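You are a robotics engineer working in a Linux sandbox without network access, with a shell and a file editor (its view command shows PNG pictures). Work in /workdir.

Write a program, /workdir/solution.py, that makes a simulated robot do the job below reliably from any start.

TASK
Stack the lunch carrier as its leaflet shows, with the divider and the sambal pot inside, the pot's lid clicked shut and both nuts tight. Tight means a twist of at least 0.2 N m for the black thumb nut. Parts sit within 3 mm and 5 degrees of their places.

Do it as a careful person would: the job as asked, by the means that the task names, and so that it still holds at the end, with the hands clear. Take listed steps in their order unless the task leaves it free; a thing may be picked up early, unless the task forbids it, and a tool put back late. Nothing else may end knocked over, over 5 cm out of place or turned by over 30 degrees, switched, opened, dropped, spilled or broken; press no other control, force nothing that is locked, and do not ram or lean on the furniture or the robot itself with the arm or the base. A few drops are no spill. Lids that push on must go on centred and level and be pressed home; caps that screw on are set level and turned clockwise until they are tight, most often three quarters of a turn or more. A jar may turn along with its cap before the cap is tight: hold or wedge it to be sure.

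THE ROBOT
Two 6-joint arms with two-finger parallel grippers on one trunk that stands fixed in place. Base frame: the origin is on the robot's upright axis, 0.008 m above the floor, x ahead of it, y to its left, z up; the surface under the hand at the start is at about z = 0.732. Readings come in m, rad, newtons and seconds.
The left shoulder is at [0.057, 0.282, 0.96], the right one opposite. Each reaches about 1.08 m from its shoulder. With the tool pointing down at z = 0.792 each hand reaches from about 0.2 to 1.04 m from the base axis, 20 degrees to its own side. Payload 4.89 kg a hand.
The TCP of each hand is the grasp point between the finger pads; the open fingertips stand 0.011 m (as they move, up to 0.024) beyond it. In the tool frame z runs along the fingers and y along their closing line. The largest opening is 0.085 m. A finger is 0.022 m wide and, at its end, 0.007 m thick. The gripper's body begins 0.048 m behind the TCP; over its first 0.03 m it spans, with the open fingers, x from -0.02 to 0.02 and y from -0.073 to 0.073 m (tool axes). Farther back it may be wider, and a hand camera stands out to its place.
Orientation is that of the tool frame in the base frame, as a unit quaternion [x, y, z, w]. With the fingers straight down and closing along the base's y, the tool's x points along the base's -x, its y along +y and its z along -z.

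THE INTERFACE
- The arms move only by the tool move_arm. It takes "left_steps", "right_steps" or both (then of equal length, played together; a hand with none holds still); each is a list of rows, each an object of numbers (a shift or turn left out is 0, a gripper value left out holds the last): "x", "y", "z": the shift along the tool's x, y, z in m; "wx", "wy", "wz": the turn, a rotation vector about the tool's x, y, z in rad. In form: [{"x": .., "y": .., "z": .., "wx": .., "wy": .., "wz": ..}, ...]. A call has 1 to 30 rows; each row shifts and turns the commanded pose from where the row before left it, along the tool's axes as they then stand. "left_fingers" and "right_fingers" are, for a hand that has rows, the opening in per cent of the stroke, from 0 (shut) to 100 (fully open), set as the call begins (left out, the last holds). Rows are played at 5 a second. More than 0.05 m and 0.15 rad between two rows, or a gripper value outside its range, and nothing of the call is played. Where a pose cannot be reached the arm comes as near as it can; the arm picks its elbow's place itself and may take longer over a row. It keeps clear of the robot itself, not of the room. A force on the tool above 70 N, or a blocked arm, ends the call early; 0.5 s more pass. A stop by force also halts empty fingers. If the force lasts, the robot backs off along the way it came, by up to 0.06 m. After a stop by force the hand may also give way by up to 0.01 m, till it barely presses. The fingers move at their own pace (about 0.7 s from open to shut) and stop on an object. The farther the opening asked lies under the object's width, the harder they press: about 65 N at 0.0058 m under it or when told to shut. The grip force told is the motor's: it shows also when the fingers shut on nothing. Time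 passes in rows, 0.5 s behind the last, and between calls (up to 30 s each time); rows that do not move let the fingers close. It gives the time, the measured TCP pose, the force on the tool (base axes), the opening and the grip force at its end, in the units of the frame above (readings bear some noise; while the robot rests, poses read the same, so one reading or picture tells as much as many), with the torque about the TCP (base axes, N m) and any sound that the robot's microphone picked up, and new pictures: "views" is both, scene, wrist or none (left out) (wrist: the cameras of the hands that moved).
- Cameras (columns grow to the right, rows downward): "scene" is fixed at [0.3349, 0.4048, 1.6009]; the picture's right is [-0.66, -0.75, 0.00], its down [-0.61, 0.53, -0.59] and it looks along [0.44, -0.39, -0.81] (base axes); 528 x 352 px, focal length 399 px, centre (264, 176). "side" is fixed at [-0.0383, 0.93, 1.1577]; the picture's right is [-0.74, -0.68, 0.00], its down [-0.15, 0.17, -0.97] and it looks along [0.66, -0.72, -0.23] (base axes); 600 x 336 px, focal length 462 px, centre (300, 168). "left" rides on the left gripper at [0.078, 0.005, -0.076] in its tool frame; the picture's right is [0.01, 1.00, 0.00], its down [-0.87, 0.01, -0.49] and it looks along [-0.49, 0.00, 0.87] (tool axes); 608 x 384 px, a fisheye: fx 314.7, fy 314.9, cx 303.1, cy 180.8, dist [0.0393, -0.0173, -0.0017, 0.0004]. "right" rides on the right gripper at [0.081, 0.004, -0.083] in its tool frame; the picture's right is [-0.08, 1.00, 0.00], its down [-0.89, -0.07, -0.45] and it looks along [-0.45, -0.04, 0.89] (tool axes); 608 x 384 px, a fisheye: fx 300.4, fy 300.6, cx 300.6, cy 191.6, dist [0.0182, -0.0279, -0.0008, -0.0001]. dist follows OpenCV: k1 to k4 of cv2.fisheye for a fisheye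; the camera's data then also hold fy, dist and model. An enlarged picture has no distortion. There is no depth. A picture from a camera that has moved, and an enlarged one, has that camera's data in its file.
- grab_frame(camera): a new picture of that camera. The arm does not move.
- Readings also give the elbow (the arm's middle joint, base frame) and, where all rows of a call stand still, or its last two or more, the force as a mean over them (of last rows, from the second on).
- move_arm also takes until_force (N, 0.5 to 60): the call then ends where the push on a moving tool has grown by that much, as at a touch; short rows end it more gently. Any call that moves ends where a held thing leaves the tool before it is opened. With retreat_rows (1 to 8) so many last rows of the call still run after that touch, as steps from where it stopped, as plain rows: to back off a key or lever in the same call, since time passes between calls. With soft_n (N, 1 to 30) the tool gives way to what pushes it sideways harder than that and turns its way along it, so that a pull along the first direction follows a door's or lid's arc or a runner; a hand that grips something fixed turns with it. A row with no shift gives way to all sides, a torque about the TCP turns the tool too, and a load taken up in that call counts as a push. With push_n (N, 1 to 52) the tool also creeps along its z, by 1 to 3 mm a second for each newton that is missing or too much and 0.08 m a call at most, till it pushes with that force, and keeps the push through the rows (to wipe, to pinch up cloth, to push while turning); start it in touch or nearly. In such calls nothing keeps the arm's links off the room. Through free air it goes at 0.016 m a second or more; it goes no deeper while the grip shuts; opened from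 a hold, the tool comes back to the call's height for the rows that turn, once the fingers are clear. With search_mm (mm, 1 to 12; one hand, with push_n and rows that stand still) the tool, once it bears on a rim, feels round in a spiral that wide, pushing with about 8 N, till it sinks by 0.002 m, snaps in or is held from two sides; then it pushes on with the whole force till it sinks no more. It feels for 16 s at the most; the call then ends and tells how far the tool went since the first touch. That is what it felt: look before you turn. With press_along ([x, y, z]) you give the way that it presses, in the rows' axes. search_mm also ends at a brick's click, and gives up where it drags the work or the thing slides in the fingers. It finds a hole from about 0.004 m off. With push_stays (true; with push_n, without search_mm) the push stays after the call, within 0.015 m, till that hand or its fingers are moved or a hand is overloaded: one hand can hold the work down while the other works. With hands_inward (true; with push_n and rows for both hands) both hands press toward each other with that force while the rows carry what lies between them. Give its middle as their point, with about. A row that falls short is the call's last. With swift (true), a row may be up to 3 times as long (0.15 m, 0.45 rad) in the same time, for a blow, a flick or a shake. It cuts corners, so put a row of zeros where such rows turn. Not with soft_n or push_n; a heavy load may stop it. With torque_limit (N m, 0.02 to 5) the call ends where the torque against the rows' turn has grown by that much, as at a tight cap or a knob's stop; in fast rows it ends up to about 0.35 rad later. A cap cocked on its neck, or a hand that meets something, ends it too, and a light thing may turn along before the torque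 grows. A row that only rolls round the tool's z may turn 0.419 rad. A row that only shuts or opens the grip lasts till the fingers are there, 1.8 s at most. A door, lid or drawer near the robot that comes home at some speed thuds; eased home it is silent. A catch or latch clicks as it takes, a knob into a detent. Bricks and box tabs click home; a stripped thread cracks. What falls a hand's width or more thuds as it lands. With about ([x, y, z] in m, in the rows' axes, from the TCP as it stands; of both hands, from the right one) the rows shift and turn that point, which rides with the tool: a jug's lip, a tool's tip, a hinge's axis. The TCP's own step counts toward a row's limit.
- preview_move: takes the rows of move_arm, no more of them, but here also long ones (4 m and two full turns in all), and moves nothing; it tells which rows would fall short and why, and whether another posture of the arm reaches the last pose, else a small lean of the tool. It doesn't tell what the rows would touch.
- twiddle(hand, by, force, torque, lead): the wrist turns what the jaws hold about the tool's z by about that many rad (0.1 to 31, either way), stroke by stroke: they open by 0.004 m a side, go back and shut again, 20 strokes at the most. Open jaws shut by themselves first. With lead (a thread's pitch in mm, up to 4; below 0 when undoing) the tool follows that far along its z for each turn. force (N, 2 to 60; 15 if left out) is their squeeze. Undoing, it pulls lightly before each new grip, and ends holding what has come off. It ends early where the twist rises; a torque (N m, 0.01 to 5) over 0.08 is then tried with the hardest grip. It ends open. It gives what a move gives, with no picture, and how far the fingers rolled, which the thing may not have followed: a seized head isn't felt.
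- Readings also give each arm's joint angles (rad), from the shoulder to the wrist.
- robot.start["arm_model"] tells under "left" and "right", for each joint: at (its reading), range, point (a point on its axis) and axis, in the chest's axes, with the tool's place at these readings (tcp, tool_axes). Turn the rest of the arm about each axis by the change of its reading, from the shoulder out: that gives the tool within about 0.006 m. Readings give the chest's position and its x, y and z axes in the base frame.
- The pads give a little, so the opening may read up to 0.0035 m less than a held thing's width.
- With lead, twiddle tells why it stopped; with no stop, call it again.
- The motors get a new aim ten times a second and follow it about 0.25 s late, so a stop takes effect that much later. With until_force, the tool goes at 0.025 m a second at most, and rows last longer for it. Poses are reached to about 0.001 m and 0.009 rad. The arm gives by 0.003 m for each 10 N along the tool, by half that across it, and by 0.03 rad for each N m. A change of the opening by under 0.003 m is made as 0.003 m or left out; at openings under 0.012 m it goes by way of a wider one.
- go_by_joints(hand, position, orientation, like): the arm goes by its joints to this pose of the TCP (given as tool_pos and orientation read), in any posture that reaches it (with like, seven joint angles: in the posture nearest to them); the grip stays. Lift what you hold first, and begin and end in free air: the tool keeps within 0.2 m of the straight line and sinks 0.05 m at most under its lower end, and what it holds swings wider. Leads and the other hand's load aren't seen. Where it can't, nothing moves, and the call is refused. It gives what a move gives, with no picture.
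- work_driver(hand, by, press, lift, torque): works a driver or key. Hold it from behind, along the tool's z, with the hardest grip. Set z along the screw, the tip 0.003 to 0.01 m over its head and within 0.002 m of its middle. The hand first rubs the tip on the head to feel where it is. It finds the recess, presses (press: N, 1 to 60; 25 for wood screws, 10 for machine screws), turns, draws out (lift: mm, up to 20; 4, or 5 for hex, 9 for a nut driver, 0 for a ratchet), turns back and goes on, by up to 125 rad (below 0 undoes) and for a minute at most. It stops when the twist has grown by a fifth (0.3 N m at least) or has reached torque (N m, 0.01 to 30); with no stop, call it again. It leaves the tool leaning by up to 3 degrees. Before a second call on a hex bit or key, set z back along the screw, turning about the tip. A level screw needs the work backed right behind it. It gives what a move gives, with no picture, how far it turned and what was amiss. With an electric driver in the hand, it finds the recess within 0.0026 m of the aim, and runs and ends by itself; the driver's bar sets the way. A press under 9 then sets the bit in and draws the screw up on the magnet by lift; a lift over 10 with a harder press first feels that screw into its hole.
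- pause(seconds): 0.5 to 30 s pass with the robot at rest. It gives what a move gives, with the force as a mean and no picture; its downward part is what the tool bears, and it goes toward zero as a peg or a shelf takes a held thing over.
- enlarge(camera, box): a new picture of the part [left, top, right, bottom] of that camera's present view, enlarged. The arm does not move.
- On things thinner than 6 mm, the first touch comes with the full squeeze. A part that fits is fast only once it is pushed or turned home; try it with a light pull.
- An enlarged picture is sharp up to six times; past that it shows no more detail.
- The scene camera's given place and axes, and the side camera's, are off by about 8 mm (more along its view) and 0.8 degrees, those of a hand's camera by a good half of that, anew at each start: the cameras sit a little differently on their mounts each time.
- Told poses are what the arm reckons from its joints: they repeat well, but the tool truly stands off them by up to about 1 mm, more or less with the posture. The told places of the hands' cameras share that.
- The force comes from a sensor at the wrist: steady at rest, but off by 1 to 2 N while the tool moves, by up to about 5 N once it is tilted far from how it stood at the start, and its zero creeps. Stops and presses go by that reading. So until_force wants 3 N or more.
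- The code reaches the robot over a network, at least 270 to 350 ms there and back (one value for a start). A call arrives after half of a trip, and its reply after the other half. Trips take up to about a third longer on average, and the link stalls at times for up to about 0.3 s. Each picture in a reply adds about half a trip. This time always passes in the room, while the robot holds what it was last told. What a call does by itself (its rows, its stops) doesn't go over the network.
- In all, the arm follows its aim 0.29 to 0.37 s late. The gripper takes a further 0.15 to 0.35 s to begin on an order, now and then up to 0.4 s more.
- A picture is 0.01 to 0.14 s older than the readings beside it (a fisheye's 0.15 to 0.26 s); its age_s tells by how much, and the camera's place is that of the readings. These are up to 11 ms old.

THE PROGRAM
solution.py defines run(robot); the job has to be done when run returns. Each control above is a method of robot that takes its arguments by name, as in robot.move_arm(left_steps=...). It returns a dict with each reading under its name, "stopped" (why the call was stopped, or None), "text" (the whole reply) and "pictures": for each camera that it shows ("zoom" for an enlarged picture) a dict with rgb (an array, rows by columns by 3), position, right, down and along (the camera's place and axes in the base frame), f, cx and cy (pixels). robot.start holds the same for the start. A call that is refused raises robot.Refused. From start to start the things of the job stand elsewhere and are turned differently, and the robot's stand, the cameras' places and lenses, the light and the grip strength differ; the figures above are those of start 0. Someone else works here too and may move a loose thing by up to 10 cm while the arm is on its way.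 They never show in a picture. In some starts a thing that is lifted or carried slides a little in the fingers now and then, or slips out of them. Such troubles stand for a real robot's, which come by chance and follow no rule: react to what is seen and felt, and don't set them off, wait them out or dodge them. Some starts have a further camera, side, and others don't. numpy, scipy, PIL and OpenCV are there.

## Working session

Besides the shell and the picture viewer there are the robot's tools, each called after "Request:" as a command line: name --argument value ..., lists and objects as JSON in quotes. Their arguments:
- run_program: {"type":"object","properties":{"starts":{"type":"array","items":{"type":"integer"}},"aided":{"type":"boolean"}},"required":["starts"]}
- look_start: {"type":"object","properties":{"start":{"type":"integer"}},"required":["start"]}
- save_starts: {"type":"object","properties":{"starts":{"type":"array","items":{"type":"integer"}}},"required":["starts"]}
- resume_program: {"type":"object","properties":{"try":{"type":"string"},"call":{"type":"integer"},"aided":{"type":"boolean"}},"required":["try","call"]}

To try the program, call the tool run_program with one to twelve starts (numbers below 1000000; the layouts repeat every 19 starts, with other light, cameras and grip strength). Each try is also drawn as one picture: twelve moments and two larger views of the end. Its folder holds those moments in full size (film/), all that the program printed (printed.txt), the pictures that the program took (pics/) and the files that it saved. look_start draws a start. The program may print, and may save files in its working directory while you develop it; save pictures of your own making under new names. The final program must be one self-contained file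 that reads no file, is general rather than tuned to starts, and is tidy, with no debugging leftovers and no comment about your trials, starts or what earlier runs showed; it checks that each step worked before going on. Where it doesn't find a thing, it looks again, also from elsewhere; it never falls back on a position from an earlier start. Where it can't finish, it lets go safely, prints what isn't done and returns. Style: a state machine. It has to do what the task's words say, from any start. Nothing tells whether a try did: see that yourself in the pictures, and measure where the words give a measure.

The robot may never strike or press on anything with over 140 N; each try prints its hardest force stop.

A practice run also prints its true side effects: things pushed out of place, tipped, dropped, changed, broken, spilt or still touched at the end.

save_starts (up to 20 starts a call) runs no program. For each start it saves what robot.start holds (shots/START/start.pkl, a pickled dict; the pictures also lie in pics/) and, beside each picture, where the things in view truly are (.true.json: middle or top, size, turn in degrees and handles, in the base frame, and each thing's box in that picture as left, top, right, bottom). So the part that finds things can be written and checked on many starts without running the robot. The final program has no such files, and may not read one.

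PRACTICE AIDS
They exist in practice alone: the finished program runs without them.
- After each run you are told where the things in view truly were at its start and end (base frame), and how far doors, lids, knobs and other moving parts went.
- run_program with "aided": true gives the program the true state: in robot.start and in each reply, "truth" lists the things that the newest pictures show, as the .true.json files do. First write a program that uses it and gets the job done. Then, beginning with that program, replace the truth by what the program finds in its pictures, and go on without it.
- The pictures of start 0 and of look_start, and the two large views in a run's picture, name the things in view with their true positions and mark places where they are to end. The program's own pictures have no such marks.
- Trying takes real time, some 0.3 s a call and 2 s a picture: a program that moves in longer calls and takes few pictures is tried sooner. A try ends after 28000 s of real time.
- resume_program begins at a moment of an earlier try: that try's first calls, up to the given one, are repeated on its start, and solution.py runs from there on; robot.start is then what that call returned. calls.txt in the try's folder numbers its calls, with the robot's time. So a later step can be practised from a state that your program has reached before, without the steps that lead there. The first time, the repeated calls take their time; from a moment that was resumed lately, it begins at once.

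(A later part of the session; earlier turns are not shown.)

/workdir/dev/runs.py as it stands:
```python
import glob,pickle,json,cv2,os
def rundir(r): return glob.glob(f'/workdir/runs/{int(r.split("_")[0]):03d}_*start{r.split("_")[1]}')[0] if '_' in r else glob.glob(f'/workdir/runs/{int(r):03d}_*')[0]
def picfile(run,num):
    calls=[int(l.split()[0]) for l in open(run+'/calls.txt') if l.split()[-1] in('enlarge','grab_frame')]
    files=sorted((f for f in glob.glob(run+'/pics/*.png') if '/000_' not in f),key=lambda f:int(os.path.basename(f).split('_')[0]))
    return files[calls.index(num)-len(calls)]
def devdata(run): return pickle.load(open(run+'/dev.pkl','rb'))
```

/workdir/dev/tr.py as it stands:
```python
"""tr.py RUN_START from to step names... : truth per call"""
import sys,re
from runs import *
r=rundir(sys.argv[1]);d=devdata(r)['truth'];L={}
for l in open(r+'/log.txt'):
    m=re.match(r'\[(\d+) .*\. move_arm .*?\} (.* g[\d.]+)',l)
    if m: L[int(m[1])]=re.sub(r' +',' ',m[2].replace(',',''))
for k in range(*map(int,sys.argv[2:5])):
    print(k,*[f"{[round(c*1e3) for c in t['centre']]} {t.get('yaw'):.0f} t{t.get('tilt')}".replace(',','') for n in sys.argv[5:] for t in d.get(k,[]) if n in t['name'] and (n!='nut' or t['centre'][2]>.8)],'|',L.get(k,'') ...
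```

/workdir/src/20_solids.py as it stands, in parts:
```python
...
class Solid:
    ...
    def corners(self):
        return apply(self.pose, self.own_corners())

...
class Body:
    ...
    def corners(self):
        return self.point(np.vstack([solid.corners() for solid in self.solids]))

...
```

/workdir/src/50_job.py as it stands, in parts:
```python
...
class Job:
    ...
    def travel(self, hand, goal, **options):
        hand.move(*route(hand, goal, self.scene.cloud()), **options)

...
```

View /tmp/v/a.png

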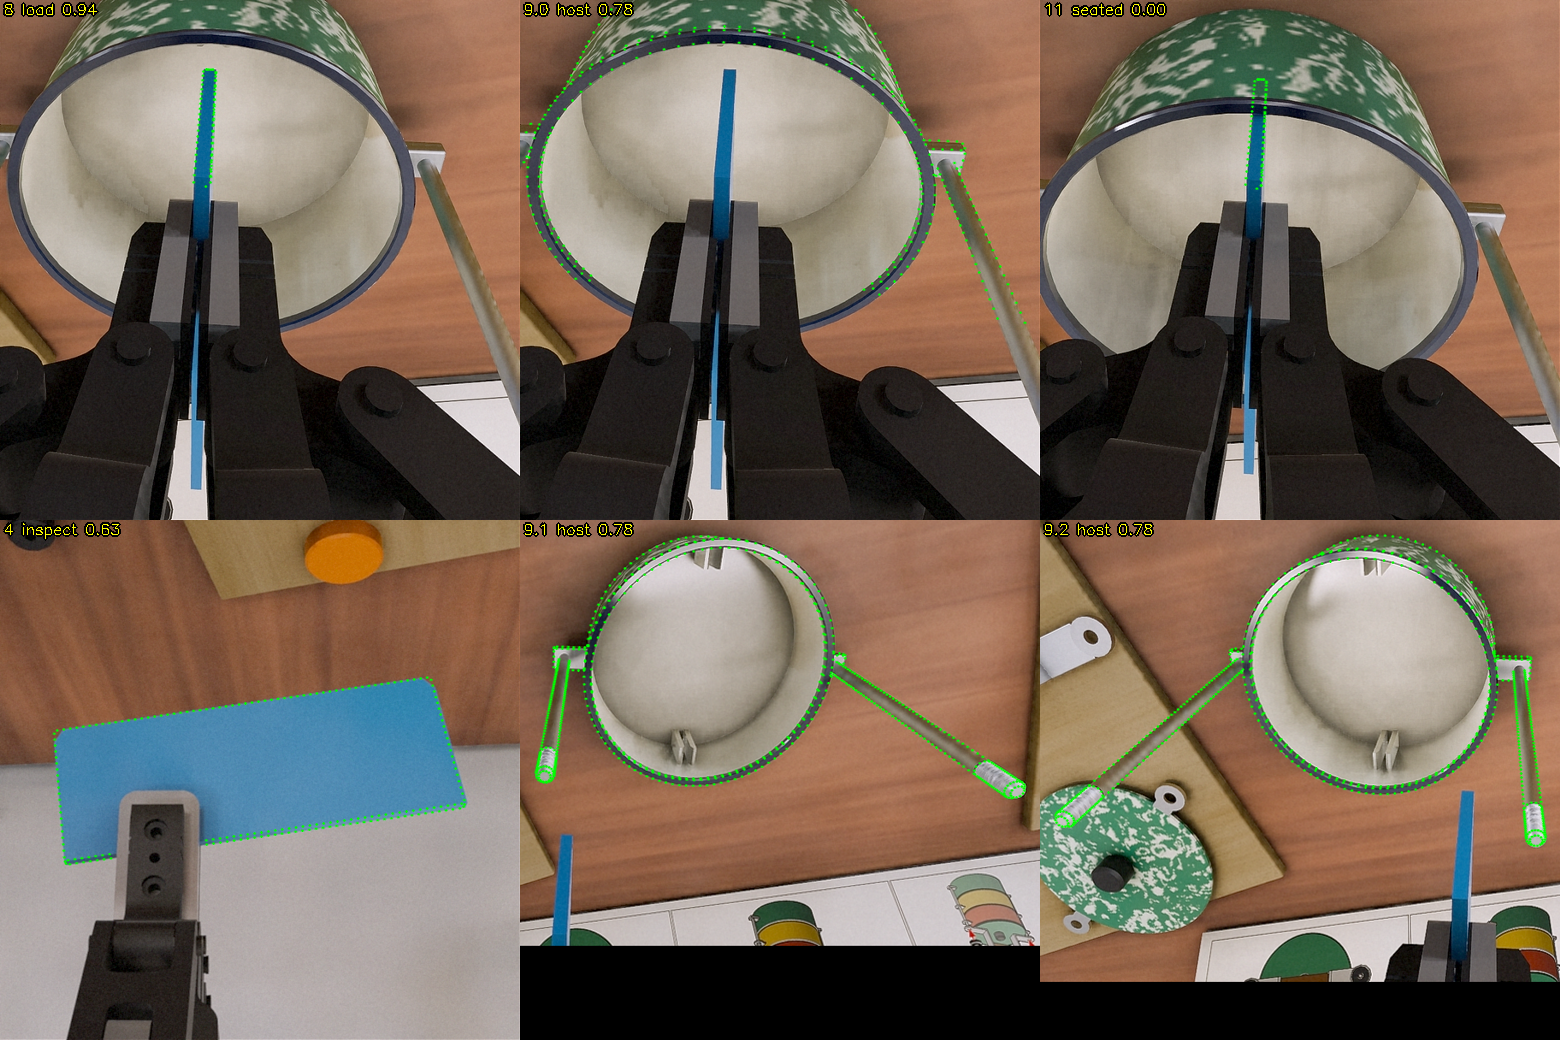

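```bash
cd /workdir && . dev/env
grep -n SETBACK runs/014_start{0,11}/log.txt | cut -d: -f3- | cut -c1-90 | grep -v "wasn't"; python dev/tr.py 14_0 49 54 1 divider; W=170 dev/lg 14 0 'INSPECT div' 'CARRY' | cut -c1-200
```

```text
[52 105s] SETBACK the right arm was stopped in row 16 (right hand): the held thing left th
[161 308s] SETBACK the orange lid has been moved
[236 448s] SETBACK the red tin has slid in the fingers
[301 573s] SETBACK the handle was stopped 4 mm over its seat
[341 644s] SETBACK the thumb nut was stopped 16 mm over its seat
[527 1121s] SETBACK the carrier isn't where it was
[290 557s] SETBACK the thumb nut was stopped 16 mm over its seat
[620 1242s] SETBACK the carrier isn't where it was
49 [999 -291 762] 117 t0 | [ 971.7 -304.4 792.8] F[-0.7 0.4 0.4] T[-0.04 -0.07 -0.02] o2.8 g59.6
50 [999 -290 807] 117 t0 | [ 971. -303.6 838. ] F[-0.7 0.5 -0.1] T[-0.05 -0.08 -0.01] o2.8 g59.1
51 [999 -290 807] 117 t0 | 
52 [592 -97 753] 91 t0 | [ 560.1 -79.5 1040.3] F[0.1 0.0 0.3] T[0.01 0.02 0.0] o0.0 g49.3
53 [592 -97 753] 91 t0 | [ 471.2 -340. 1044.9] F[0.2 0.4 0.3] T[-0.05 0.04 0.0] o0.0 g49.2
[51 100s] ===== INSPECT divider cpu 15
[52 105s] . {right: 16} [560.1 -79.5 1040.3] F[0.1 0.0 0.3] T[0.01 0.02 0.0] o0.0 g49.3 {stopped: stopped in row 16 (right hand): the held thing left the tool; the comman
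[52 105s] SETBACK the right arm was stopped in row 16 (right hand): the held thing left the tool; the commanded pose is now the measured one
[52 105s] ===== SEARCH divider cpu 15
[53 107s] . {right: 8} [471.2 -340. 1044.9] F[0.2 0.4 0.3] T[-0.05 0.04 0.0] o0.0 g49.2 
[55 110s] . {right: 8} [732.1 -340.2 1045.2] F[0.0 0.4 -0.3] T[-0.04 0.0 0.0] o0.0 g48.8 
[57 114s] . {right: 10} [472.5 -115.8 1044.3] F[0.0 0.3 0.4] T[-0.03 0.01 0.0] o0.0 g49.4 
[59 117s] . {right: 6} [651.9 -95.8 1045.2] F[-0.2 0.2 -0.2] T[-0.01 -0.01 -0.01] o0.0 g49.0 
[60 117s] stock green lid [([0.954 -0.172 0.734] 0.49)]
[60 117s] stock handle [([0.86 -0.19 0.744] 0.69)]
[60 117s] stock divider [([0.59 -0.096 0.734] 0.79)]
[60 117s] stock sambal pot [([0.682 -0.034 0.734] 0.69) ([0.834 0.238 0.744] 0.23)]
[60 117s] stock orange lid [([0.812 -0.224 0.744] 0.9) ([0.728 -0.408 0.734] 0.48) ([0.844 -0.366 0.734] 0.43) ([0.956 -0.194 0.734] 0.35) ([0.684 -0.03 0.744] 0.27) ([0.
[60 117s] stock thumb nut [([0.728 -0.376 0.734] 0.93) ([0.864 -0.266 0.734] 0.85) ([0.926 -0.214 0.744] 0.23) ([0.926 -0.144 0.744] 0.15)]
[60 117s] ===== FIND_PART divider cpu 21
[61 125s] . {right: 1 f: 21.14} [651.8 -95.9 1045.4] F[0.0 0.1 0.0] T[-0.01 0.02 0.0] o18.1 g0.0 
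[62 127s] . {right: 6} [629.1 -41.4 865.7] F[-0.1 0.2 0.1] T[-0.03 0.01 0.01] o18.1 g0.0 
[64 130s] . {right: 5} [598. -156.7 856.9] F[-0.5 0.6 0.5] T[-0.08 -0.06 -0.01] o18.1 g0.1 
[65 130s] N4 part m 0.86 [590.83 -96.9 734.77] yaw 91.00 tilt 0.00 likeness=0.86
[65 130s] ===== PICK divider cpu 21
[66 133s] . {right: 5} [623.7 -95.5 827.6] F[0.6 0.9 -0.1] T[-0.13 0.09 0.05] o18.1 g0.1 
[67 133s] N5 near m 0.89 [591.45 -96.9 734.83] yaw 90.97 tilt 0.00 cost=0.41 moved=[0.62 0. 0.05]
[68 136s] . {right: 9 until_force: 4.0} [611.5 -97.1 784.4] F[1.1 1.4 0.4] T[-0.2 0.14 0.07] o18.1 g0.1 
[69 138s] . {right: 1 f: 0.0} [611.6 -97.1 784.6] F[1.0 1.6 0.6] T[-0.22 0.12 0.07] o2.8 g58.8 
[70 140s] . {right: 7} [611.5 -97.2 829.6] F[0.8 0.8 -0.6] T[-0.12 0.15 0.03] o2.8 g58.8 
[71 140s] N6 load m 0.93 [591.2 -97.83 779.83] yaw 91.40 tilt 0.16 d=[0.15 -0.54 0.05 4.91 0.02 -6.37]
[71 140s] ===== INSPECT divider cpu 22
[72 144s] . {right: 7} [560.2 -80.5 1039.5] F[0.6 0.8 -0.5] T[-0.12 0.1 0.01] o2.8 g59.2 
[73 148s] . {left: 18} [550.5 69. 1135.1] F[-0.3 -0.3 -0.8] T[0.05 -0.01 0.01] o85.3 g0.1 
[75 153s] . {left: 16} [438.7 460.3 1051.] F[0.1 0.2 -0.1] T[-0.02 0.02 0.0] o85.3 g0.0 
[75 153s] N7 inspect m 0.61 [556.06 -80.38 984.77] yaw 89.76 tilt 16.97 d=[0.02 -0.38 -2.2 0.88 -0.37 -0.]
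[76 153s] N8 load m 0.97 [555.38 -80.07 984.56] yaw 89.83 tilt 16.97 d=[0.68 0.31 0.21 -0.03 0.01 -1.3]
[76 153s] ===== CARRY divider cpu 22
```

```bash
cd /workdir && wc -l src/*.py && ls dev runs 2>/dev/null | head -100
```

```text
  184 src/10_geom.py
  257 src/20_solids.py
   52 src/22_hand_shape.py
   88 src/25_calib.py
  157 src/30_parts.py
  105 src/35_find.py
  154 src/40_hand.py
  120 src/45_plan.py
   54 src/48_scene.py
  429 src/50_job.py
 1600 total
dev:
DC.json
DD.json
DH.json
DL.json
DN.json
DO.json
DP.json
DT.json
base0.py
build.py
collect.py
ed.py
env
fingers.pkl
hand0.py
harness.py
learn.py
lg
lib.py
mont.py
mounts.pkl
runs.py
shapes_p.py
show.py
sift_mounts.pkl
t_loc.py
t_loc2.py
t_loc3.py
t_plan.py
t_spot.py
tr.py
truth.json
truth0.py
x_nut1.py
x_room.py

runs:
002_start0
003_start0
004_start0
004_start5
005_start0
005_start20
005_start21
005_start22
005_start23
005_start24
005_start25
005_start26
005_start27
005_start28
006_start29
006_start30
006_start31
006_start32
006_start33
006_start34
006_start35
006_start36
006_start37
007_start0
008_start10
008_start17
008_start3
009_start0
010_start10
010_start17
010_start18
010_start3
011_start10
012_start1
012_start14
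012_start3
012_start8
013_start18
014_start0
014_start1
014_start11
014_start18
014_start3
014_start8
```

```bash
cd /workdir && cat src/50_job.py
```

```text
# ---------------------------------------------------------------- the job

TABLE_HEIGHTS = (0.73, 0.745)
SCALES = (0.93, 0.97, 1.01, 1.05)
STATIONS = [(0.5, 0.36), (0.76, 0.32), (0.5, 0.06), (0.68, 0.04)]
FOUND = 0.55        # the share of its edges that a thing has to show to be recognised
STILL_THERE = 0.36  # and the share that will do where it is known to be
RUN_DOWN, TIGHT, TIGHTENING = 0.12, 0.27, 0.36    # N m: a nut that has come down, that is tight, and the aim


class State(Enum):
    CALIBRATE = auto()
    FIND_CARRIER = auto()
    SEARCH = auto()
    FIND_PART = auto()
    PICK = auto()
    INSPECT = auto()
    CARRY = auto()
    ALIGN = auto()
    INSERT = auto()
    RELEASE = auto()
    PRESS = auto()
    SCREW = auto()
    TIGHTEN = auto()
    CHECK = auto()
    PUT_BACK = auto()
    FINISH = auto()
    GIVE_UP = auto()
    END = auto()


def widened(points, by):
    middle = points.mean(axis=0)
    return points + by * unit(points - middle)


class Job:
    """Each state is the method of the same name; it returns the next state or raises a Setback."""

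    def __init__(self, robot):
        self.robot = robot
        self.hands = {name: Hand(robot, name) for name in ("left", "right")}
        self.scene = Scene()
        self.setbacks = Counter()
        self.sweeps = {}
        self.target = None
        self.carrier_views = []
        self.seat = None

    @property
    def step(self):
        return self.scene.to_do[0]

    @property
    def hand(self):
        return self.hands[self.step.hand]

    def other(self, hand):
        return self.hands["left" if hand.name == "right" else "right"]

    def size(self, millimetres):
        return millimetres * MM * self.scene.carrier.scale

    def run(self, state=State.CALIBRATE):
        while state is not State.END:
            enter(self, state)  #DEV
            try:
                state = getattr(self, state.name.lower())()
            except Setback as setback:
                state = self.recover(state, setback)

    def recover(self, state, setback):
        print(f"{state.name.lower()}: {setback}")
        log("SETBACK", setback)  #DEV
        self.setbacks[len(self.scene.done)] += 1
        if state in (State.FINISH, State.GIVE_UP):
            return State.END
        lost = self.hand.load and not self.hand.grips_something
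        if lost:
            self.hand.load = None
        if self.setbacks[len(self.scene.done)] > 5:
            return State.GIVE_UP
        return State.SEARCH if lost else setback.state or state

    # ---- moves and looks that several states use

    def travel(self, hand, goal, **options):
        hand.move(*route(hand, goal, self.scene.cloud()), **options)

    def park(self, hand):
        home = hand_pose((0.44, SIDE_ROOM[hand.name] * hand.side, 1.05))
        if gap(hand.pose, home)[0] > 0.02:
            self.travel(hand, home, rest=0)

    def make_room(self, hand):
        self.park(self.other(hand))

    def sweep(self, hand):
        """Pictures of this hand's side of the table; after each setback they are taken from other places."""
        self.make_room(hand)
        change = 0.07 * np.sin(2.2 * self.setbacks.total())
        views = []
        for x, y in STATIONS:
            station = hand_pose((x - abs(change) / 2, (y + change) * hand.side, 1.045), 6 * change)
            self.travel(hand, hand.kept_in(station))
            views.append(hand.look())
        return views

    def two_views(self, hand, marks, facing=hand_pose((0, 0, 0))):
        views = []
        for pose in viewpoints(hand, marks, facing, self.scene.cloud(), 0.22):
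            self.travel(hand, pose)
            views += screened([hand.zoom(widened(marks, 6 * MM))], [hand.held] if hand.load else [])
        return views

    def measure_carrier(self, hand, facing, added=()):
        scene = self.scene
        self.carrier_views = views = self.two_views(hand, scene.stack_marks(), facing)
        stack = fit(scene.stack(added), views, leeway(4, 1.5, 0, 0.04), 5 * MM)
        stack = polish(stack, views, leeway(2, 1, 0, 0.02))
        note("stack", stack, views)  #DEV
        if stack.match < STILL_THERE:
            raise Setback("the carrier isn't where it was", State.FIND_CARRIER)
        scene.carrier = scene.carrier.at(stack.pose)

    def measure_load(self, views):
        """Finds how the part lies in the fingers; tells how far that is from how it was thought to lie."""
        hand, before = self.hand, self.hand.held
        if self.step.part is DIVIDER:
            held = fit(before, views, np.array([MM, 3 * MM, 0, 0, 0.01, 0.01, 0]))
        else:
            pads = frame((fingertip(hand.opening) - self.size(self.step.part.depth)) * Z)
            slides = [frame(by * MM * Z) for by in (0, 5, 10)] + [turn(by * Y) for by in (-0.24, -0.12, 0.12, 0.24)]
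            held = best_of(fit(before.at(hand.pose @ pads @ slide @ inverse(pads) @ hand.load.pose), views,
                               leeway(3, 3, 0.06, 0.04)) for slide in slides)
            held = polish(held, views, leeway(1.5, 1.5, 0.03, 0.02))
        note("load", held, views, twist_of=inverse(hand.pose) @ held.pose @ inverse(hand.load.pose))  #DEV
        if held.match < STILL_THERE or not hand.grips_something:
            raise Setback(f"the {self.step.part.name} isn't in the fingers as it should be", State.PUT_BACK)
        hand.load = held.at(inverse(hand.pose) @ held.pose)
        return np.linalg.norm(held.corners() - before.corners(), axis=1).max()

    def over_seat(self, height):
        """The tool's pose that holds the part so many millimetres over its seat."""
        return shifted(self.seat, self.size(height) * Z) @ inverse(self.hand.load.pose)

    def choose_seat(self):
        scene, step = self.scene, self.step
        cost, yaw = best_seat(self.hand, step, scene.carrier, self.hand.load.pose, scene.stack().cloud())
        log("seat", cost, yaw)  #DEV
        self.seat = upright(scene.carrier.point(step.seat), yaw_of(scene.carrier.pose) + yaw)

    def look_at_seat(self, hand, proud=0.0):
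        """Measures the carrier and the part just set on it, which may still stand so far (mm) over its seat."""
        step, scene = self.step, self.scene
        self.make_room(hand)
        self.measure_carrier(hand, hand_pose((0, 0, 0), hand_yaw(hand.pose)), [] if proud else step.solids)
        views = screened(self.carrier_views, [scene.stack()])
        self.seat = upright(scene.carrier.point(step.seat), yaw_of(scene.carrier.pose))
        body = best_of(fit(Body(step.part.solids, shifted(self.seat, by * MM * Z), scene.carrier.scale), views,
                           leeway(3, 3, 0.05, 0.05)) for by in np.arange(0, proud + 2, 3))
        body = polish(body, views, leeway(2, 2, 0.03, 0.02))
        note("check", body, views, twist_of=inverse(self.seat) @ body.pose)  #DEV
        return body

    def let_go(self):
        hand, part = self.hand, self.step.part
        hand.set_fingers(max(self.size(part.width) + SLACK * MM, 14 * MM))
        hand.load = None
        hand.move(hand.pose @ frame(-self.size(2 * part.depth + 12) * Z), stride=8 * MM, rest=0)

    # ---- states

    def calibrate(self):
        for hand in self.hands.values():
            if hand.name in self.sweeps:
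                continue
            sweep, views, station = self.sweep(hand), [], at_height(hand.pose, 1.01)[:3, 3]
            pads, tool = View(hand.enlarged(apply(hand.pose, [(0, -0.058, -0.01), (0, 0.058, -0.01)]))), hand.pose
            for yaw in (-0.55, -1.6, 1.6, 0.55):
                hand.move(hand_pose(station, yaw))
                views.append(hand.zoom(apply(hand.pose, circle_of((-0.06, 0, 0.25), 0.17))))
            mount = calibrate(views + sweep, Level(station - 0.3, station + 0.3, 0.75, 0.7 * MM), pads, tool)
            if mount is None:
                raise Setback(f"the {hand.name} camera's place couldn't be measured")
            hand.mount, self.sweeps[hand.name] = mount, sweep
            for view in sweep:
                view.pose = view.told @ mount
        return State.FIND_CARRIER

    def find_carrier(self):
        scene, first = self.scene, self.scene.carrier is None
        hand = self.other(self.hand) if self.hand.load else self.hand
        top, base = scene.top_storey()
        whole = Part("carrier", GREEN_TIN.core + [solid.moved(step.seat) for step in scene.done if step.part.ears
                                                  for solid in step.part.core], top.cues, RODS)
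        views = sum(self.sweeps.values(), []) if first and not self.setbacks else self.sweep(hand)
        tables, scales = (TABLE_HEIGHTS, SCALES) if first else ([scene.table], [scene.carrier.scale])
        lift = base * MM * np.mean(scales)
        last = scene.carrier
        for guess in spot(top, views, (0.45, -0.25), (0.98, 0.28), np.add(tables, lift), scales, 4):
            if top is GREEN_TIN and not has_colour(top, guess, views):
                continue
            scene.carrier = Body(GREEN_TIN.solids, shifted(guess.pose, -lift * Z), guess.scale)
            marks = scene.carrier.point(np.vstack([circle_of(z * Z, 80) for z in (BASE_HEIGHT, ROD_TOP)]))
            close = []
            for aside in (-0.05, 0.05):
                hand.move(hand.drawn_in(hand_pose(scene.carrier.position + (-0.03, aside, 0.25 if first else 0.3))))
                close.append(hand.zoom(marks))
            body = locate(whole, scene.carrier, close, 0.03 if first else 0.0)
            note("carrier", body, close)  #DEV
            if body.match > FOUND and tilt_of(body.pose) < 0.03:
                scene.carrier = Body(GREEN_TIN.solids, body.pose, body.scale)
                break
        else:
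            scene.carrier = last
            raise Setback("the carrier wasn't found")
        if first:
            for name, sweep in self.sweeps.items():
                scene.take_stock(self.hands[name], sweep)
        return State.CARRY if self.hand.load else State.FIND_PART

    def search(self):
        self.scene.take_stock(self.hand, self.sweep(self.hand))
        return State.FIND_PART

    def find_part(self):
        hand, part = self.hand, self.step.part
        self.make_room(hand)
        hand.set_fingers(self.size(part.width) + GAPE * MM)
        guesses = self.scene.guesses[part]
        for guess in [guess for guess in guesses if guess.match > 0.8 * guesses[0].match]:
            views = self.two_views(hand, widened(guess.corners(), 8 * MM + (0.02 if part.ears else 0)))
            body = locate(part, guess, views)
            note("part", body, views, likeness=likeness(part, body, views))  #DEV
            if body.match > FOUND and likeness(part, body, views) > part.faintest:
                guesses[0] = self.target = body
                return State.PICK
            guesses.pop(0)
        raise Setback(f"the {part.name} isn't where it was seen", State.SEARCH)

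    def pick(self):
        hand, part, body = self.hand, self.step.part, self.target
        cost, grip = best_grip(hand, self.step, body, self.scene.carrier, self.scene.cloud(but=body))
        if grip is None:
            raise Setback(f"there is no room to take the {part.name}", State.SEARCH)
        self.travel(hand, grip @ frame(-APPROACH * Z))
        view = hand.zoom(widened(body.corners(), 8 * MM))
        near = fit(body, [view], leeway(2, 0.3, 0, 0.02), 2.5 * MM)
        note("near", near, [view], cost=cost, moved=(near.position - body.position) / MM)  #DEV
        if near.match < FOUND or gap(near.pose, body.pose)[0] > 3 * MM:
            raise Setback(f"the {part.name} has been moved", State.SEARCH)
        before = hand.pose
        if hand.feel((near.pose @ inverse(body.pose) @ grip, 5 * MM)):
            hand.move(before)
            raise Setback(f"the fingers met something on the way to the {part.name}", State.SEARCH)
        if not hand.grip(self.size(part.width), part.squeezes):
            self.let_go()
            raise Setback(f"the fingers missed the {part.name}", State.FIND_PART)
        hand.load = near.at(inverse(hand.pose) @ near.pose)
        self.scene.guesses[part].pop(0)
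        hand.move(shifted(hand.pose, APPROACH * Z), stride=0.01)
        self.measure_load([hand.zoom(widened(hand.held.corners(), 8 * MM))])
        return State.INSPECT

    def inspect(self):
        """The divider is edge-on to the camera of the hand that holds it, so the other hand looks at its face."""
        if self.step.part is not DIVIDER:
            return State.CARRY
        hand, other = self.hand, self.other(self.hand)
        self.travel(hand, hand_pose((0.56, 0.08 * hand.side, 1.04)), rest=0)
        marks = widened(hand.held.corners(), 15 * MM)
        facing = hand_pose((0, 0, 0), hand.side * np.pi / 2, 0.7)
        sight = other.bracket[:3, 3] + 0.3 * unit([-0.35, 0, 1])
        other.move(shifted(facing, marks.mean(axis=0) - apply(facing, sight)))
        hand.read(other.reply)
        views = screened([other.zoom(marks)], [Body(hand.blocks(hand.opening), hand.pose)])
        self.park(other)
        starts = [hand.pose @ frame(by * MM * Z) @ turn(angle * Y) @ hand.load.pose
                  for by in (0, 8) for angle in np.linspace(-0.4, 0.4, 9)]
        held = best_of(fit(hand.held.at(start), views, np.array([0, 5 * MM, 5 * MM, 0.08, 0, 0, 0]), 6 * MM)
                       for start in starts)
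        note("inspect", held, views, twist_of=inverse(hand.held.pose) @ held.pose)  #DEV
        hand.load = held.at(inverse(hand.pose) @ held.pose)
        self.measure_load([hand.zoom(widened(hand.held.corners(), 8 * MM))])
        return State.CARRY

    def carry(self):
        self.make_room(self.hand)
        self.choose_seat()
        self.measure_carrier(self.hand, self.over_seat(0))
        self.choose_seat()
        return State.ALIGN

    def align(self):
        hand, step, scene = self.hand, self.step, self.scene
        self.measure_load([hand.zoom(widened(hand.held.corners(), 8 * MM))])
        self.travel(hand, hand.drawn_in(self.over_seat(ROD_TOP + 16 - step.seat[2])), rest=0)
        hand.move(self.over_seat(step.entry + 12), stride=0.015)
        views = [hand.zoom(widened(np.vstack([hand.held.corners(), hand.held.corners() - 0.025 * Z]), 6 * MM))]
        if self.measure_load(views) > 3 * MM:
            raise Setback(f"the {step.part.name} has slid in the fingers")
        others = [scene.on_carrier([solid for solid in scene.stack().solids if solid not in step.host])]
        views = screened(screened(views, [hand.held]) + self.carrier_views, others)
        host = polish(scene.on_carrier(step.host), views, leeway(1.5, 1, 0, 0.01))
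        note("host", host, views, moved=(host.position - scene.carrier.position) / MM)  #DEV
        one = fit(host, views[:1], leeway(1.5, 0, 0, 0.003), 1.5 * MM)  #DEV
        note("host1", one, views[:1], moved=(one.position - host.position) / MM)  #DEV
        if host.match < STILL_THERE:
            raise Setback("the carrier isn't where it was", State.CARRY)
        yaw = yaw_of(hand.held.pose)
        if not step.part.is_round:
            yaw += wrap(yaw_of(host.pose) - yaw, np.pi)
        self.seat = upright(host.point(step.seat), yaw)
        return State.INSERT

    def insert(self):
        hand, step = self.hand, self.step
        hand.move(self.over_seat(step.entry + 9), self.over_seat(step.entry + 5))
        log("before insert", six(inverse(shifted(self.seat, self.size(step.entry + 5) * Z)) @ hand.held.pose))  #DEV
        legs = [(step.entry - 6, 2 * MM), (6, 5 * MM)] if step.entry > 20 else []
        legs.append((-1.0 if step.part is POT else -6, 2 * MM))
        touched = hand.feel(*[(self.over_seat(height), stride) for height, stride in legs])
        height = (hand.held.position[2] - self.seat[2, 3]) / self.size(1)
        log("inserted", touched, height)  #DEV
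        note("seated", hand.held, [hand.zoom(widened(hand.held.corners(), 20 * MM))])  #DEV
        if height > step.proud + 3.5:
            hand.move(self.over_seat(max(height, step.entry) + 12), stride=5 * MM)
            raise Setback(f"the {step.part.name} was stopped {height:.0f} mm over its seat", State.INSPECT)
        return State.RELEASE

    def release(self):
        self.let_go()
        return {ORANGE_LID: State.PRESS, NUT: State.SCREW}.get(self.step.part, State.CHECK)

    def press(self):
        """Presses the middle of the pot's lid with the shut fingers, harder and harder until it clicks."""
        hand = self.hand
        yaw = hand_yaw(hand.pose)
        lid = self.look_at_seat(hand, self.step.proud)
        hand.set_fingers(0)
        top = hand_pose(lid.point(CAP_HEIGHT * Z) + fingertip(0) * Z, yaw)
        self.travel(hand, shifted(top, 0.02 * Z))
        hand.feel((shifted(top, -5 * MM * Z), 2 * MM))
        pushes, clicked = 0, False
        while not clicked and hand.force[2] < 56 and pushes < 12:
            hand.play([{"z": 0.7 * MM}] * 3)
            pushes, clicked = pushes + 1, any(sound in hand.reply.get("heard", "") for sound in ("snap", "click"))
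        hand.play([{"z": -2.1 * MM}] * (pushes + 10))
        if not clicked:
            raise Setback("the pot's lid didn't click")
        return State.CHECK

    def screw(self):
        """Runs a nut down its rod, stroke by stroke, with the hand that reaches it better."""
        def stroke_of(hand):
            return best_stroke(hand, Body(NUT.solids, frame(self.seat[:3, 3]), scene.carrier.scale), scene.stack().cloud())

        scene = self.scene
        self.turner = hand = min(self.hands.values(), key=lambda hand: stroke_of(hand)[0] - 0.1 * (hand is self.hand))
        gape = self.size(NUT.width) + SLACK * MM
        hand.set_fingers(gape)
        self.look_at_seat(hand, self.step.proud)
        self.stroke = stroke = stroke_of(hand)[1]
        if not stroke:
            raise Setback("there is no room to turn the nut")
        log("stroke", hand.name, len(stroke), hand_yaw(stroke[0]), np.pi - tilt_of(stroke[0]))  #DEV
        self.travel(hand, hand.drawn_in(shifted(stroke[0], 0.035 * Z)))
        hand.move(shifted(stroke[0], 0.025 * Z))
        if hand.feel((stroke[0], 3 * MM)):
            hand.move(shifted(stroke[0], 0.03 * Z))
            raise Setback("the fingers met something on the way to the nut")
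        for _ in range(900 // len(stroke)):
            hand.set_fingers(0)
            if hand.wind([shifted(pose, -0.03 * MM * index * Z) for index, pose in enumerate(stroke)][1:], RUN_DOWN):
                return State.TIGHTEN
            hand.set_fingers(gape)
            hand.move(stroke[0], rest=0)
        raise Setback("the nut turns without coming down")

    def tighten(self):
        hand, stroke = self.turner, self.stroke
        gape = self.size(NUT.width) + SLACK * MM
        hand.set_fingers(gape)
        hand.move(stroke[len(stroke) // 2])
        hand.set_fingers(0)
        for _ in range(10):
            hand.play([{"wz": 0.01}] * 2)
            log("tq", hand.torque, hand.force, [(t['centre'], t['yaw'], t['tilt']) for t in hand.reply.get('truth', []) if t['name'] in ('green tin', 'black thumb nut')])  #DEV
            if abs(hand.torque[2]) > 0.55:
                break
        hand.set_fingers(gape)
        hand.move(shifted(hand.pose, 0.03 * Z), stride=8 * MM)
        return State.CHECK

    def check(self):
        scene = self.scene
        self.look_at_seat(self.turner if self.step.part is NUT else self.hand)
        scene.done.append(scene.to_do.pop(0))
        return State.FIND_PART if scene.to_do else State.FINISH

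    def put_back(self):
        """Sets the part down where it was taken."""
        hand = self.hand
        pose = self.target.pose @ inverse(hand.load.pose)
        self.make_room(hand)
        self.travel(hand, shifted(pose, APPROACH * Z))
        hand.feel((shifted(pose, -2 * MM * Z), 3 * MM))
        self.let_go()
        return State.SEARCH

    def finish(self):
        for hand in self.hands.values():
            self.park(hand)
        return State.END

    def give_up(self):
        print("not done:", ", ".join(step.part.name for step in self.scene.to_do))
        if self.hand.load:
            self.put_back()
        for hand in self.hands.values():
            hand.set_fingers(hand.opening + SLACK * MM)
        return State.FINISH


def run(robot):
    Job(robot).run()
```

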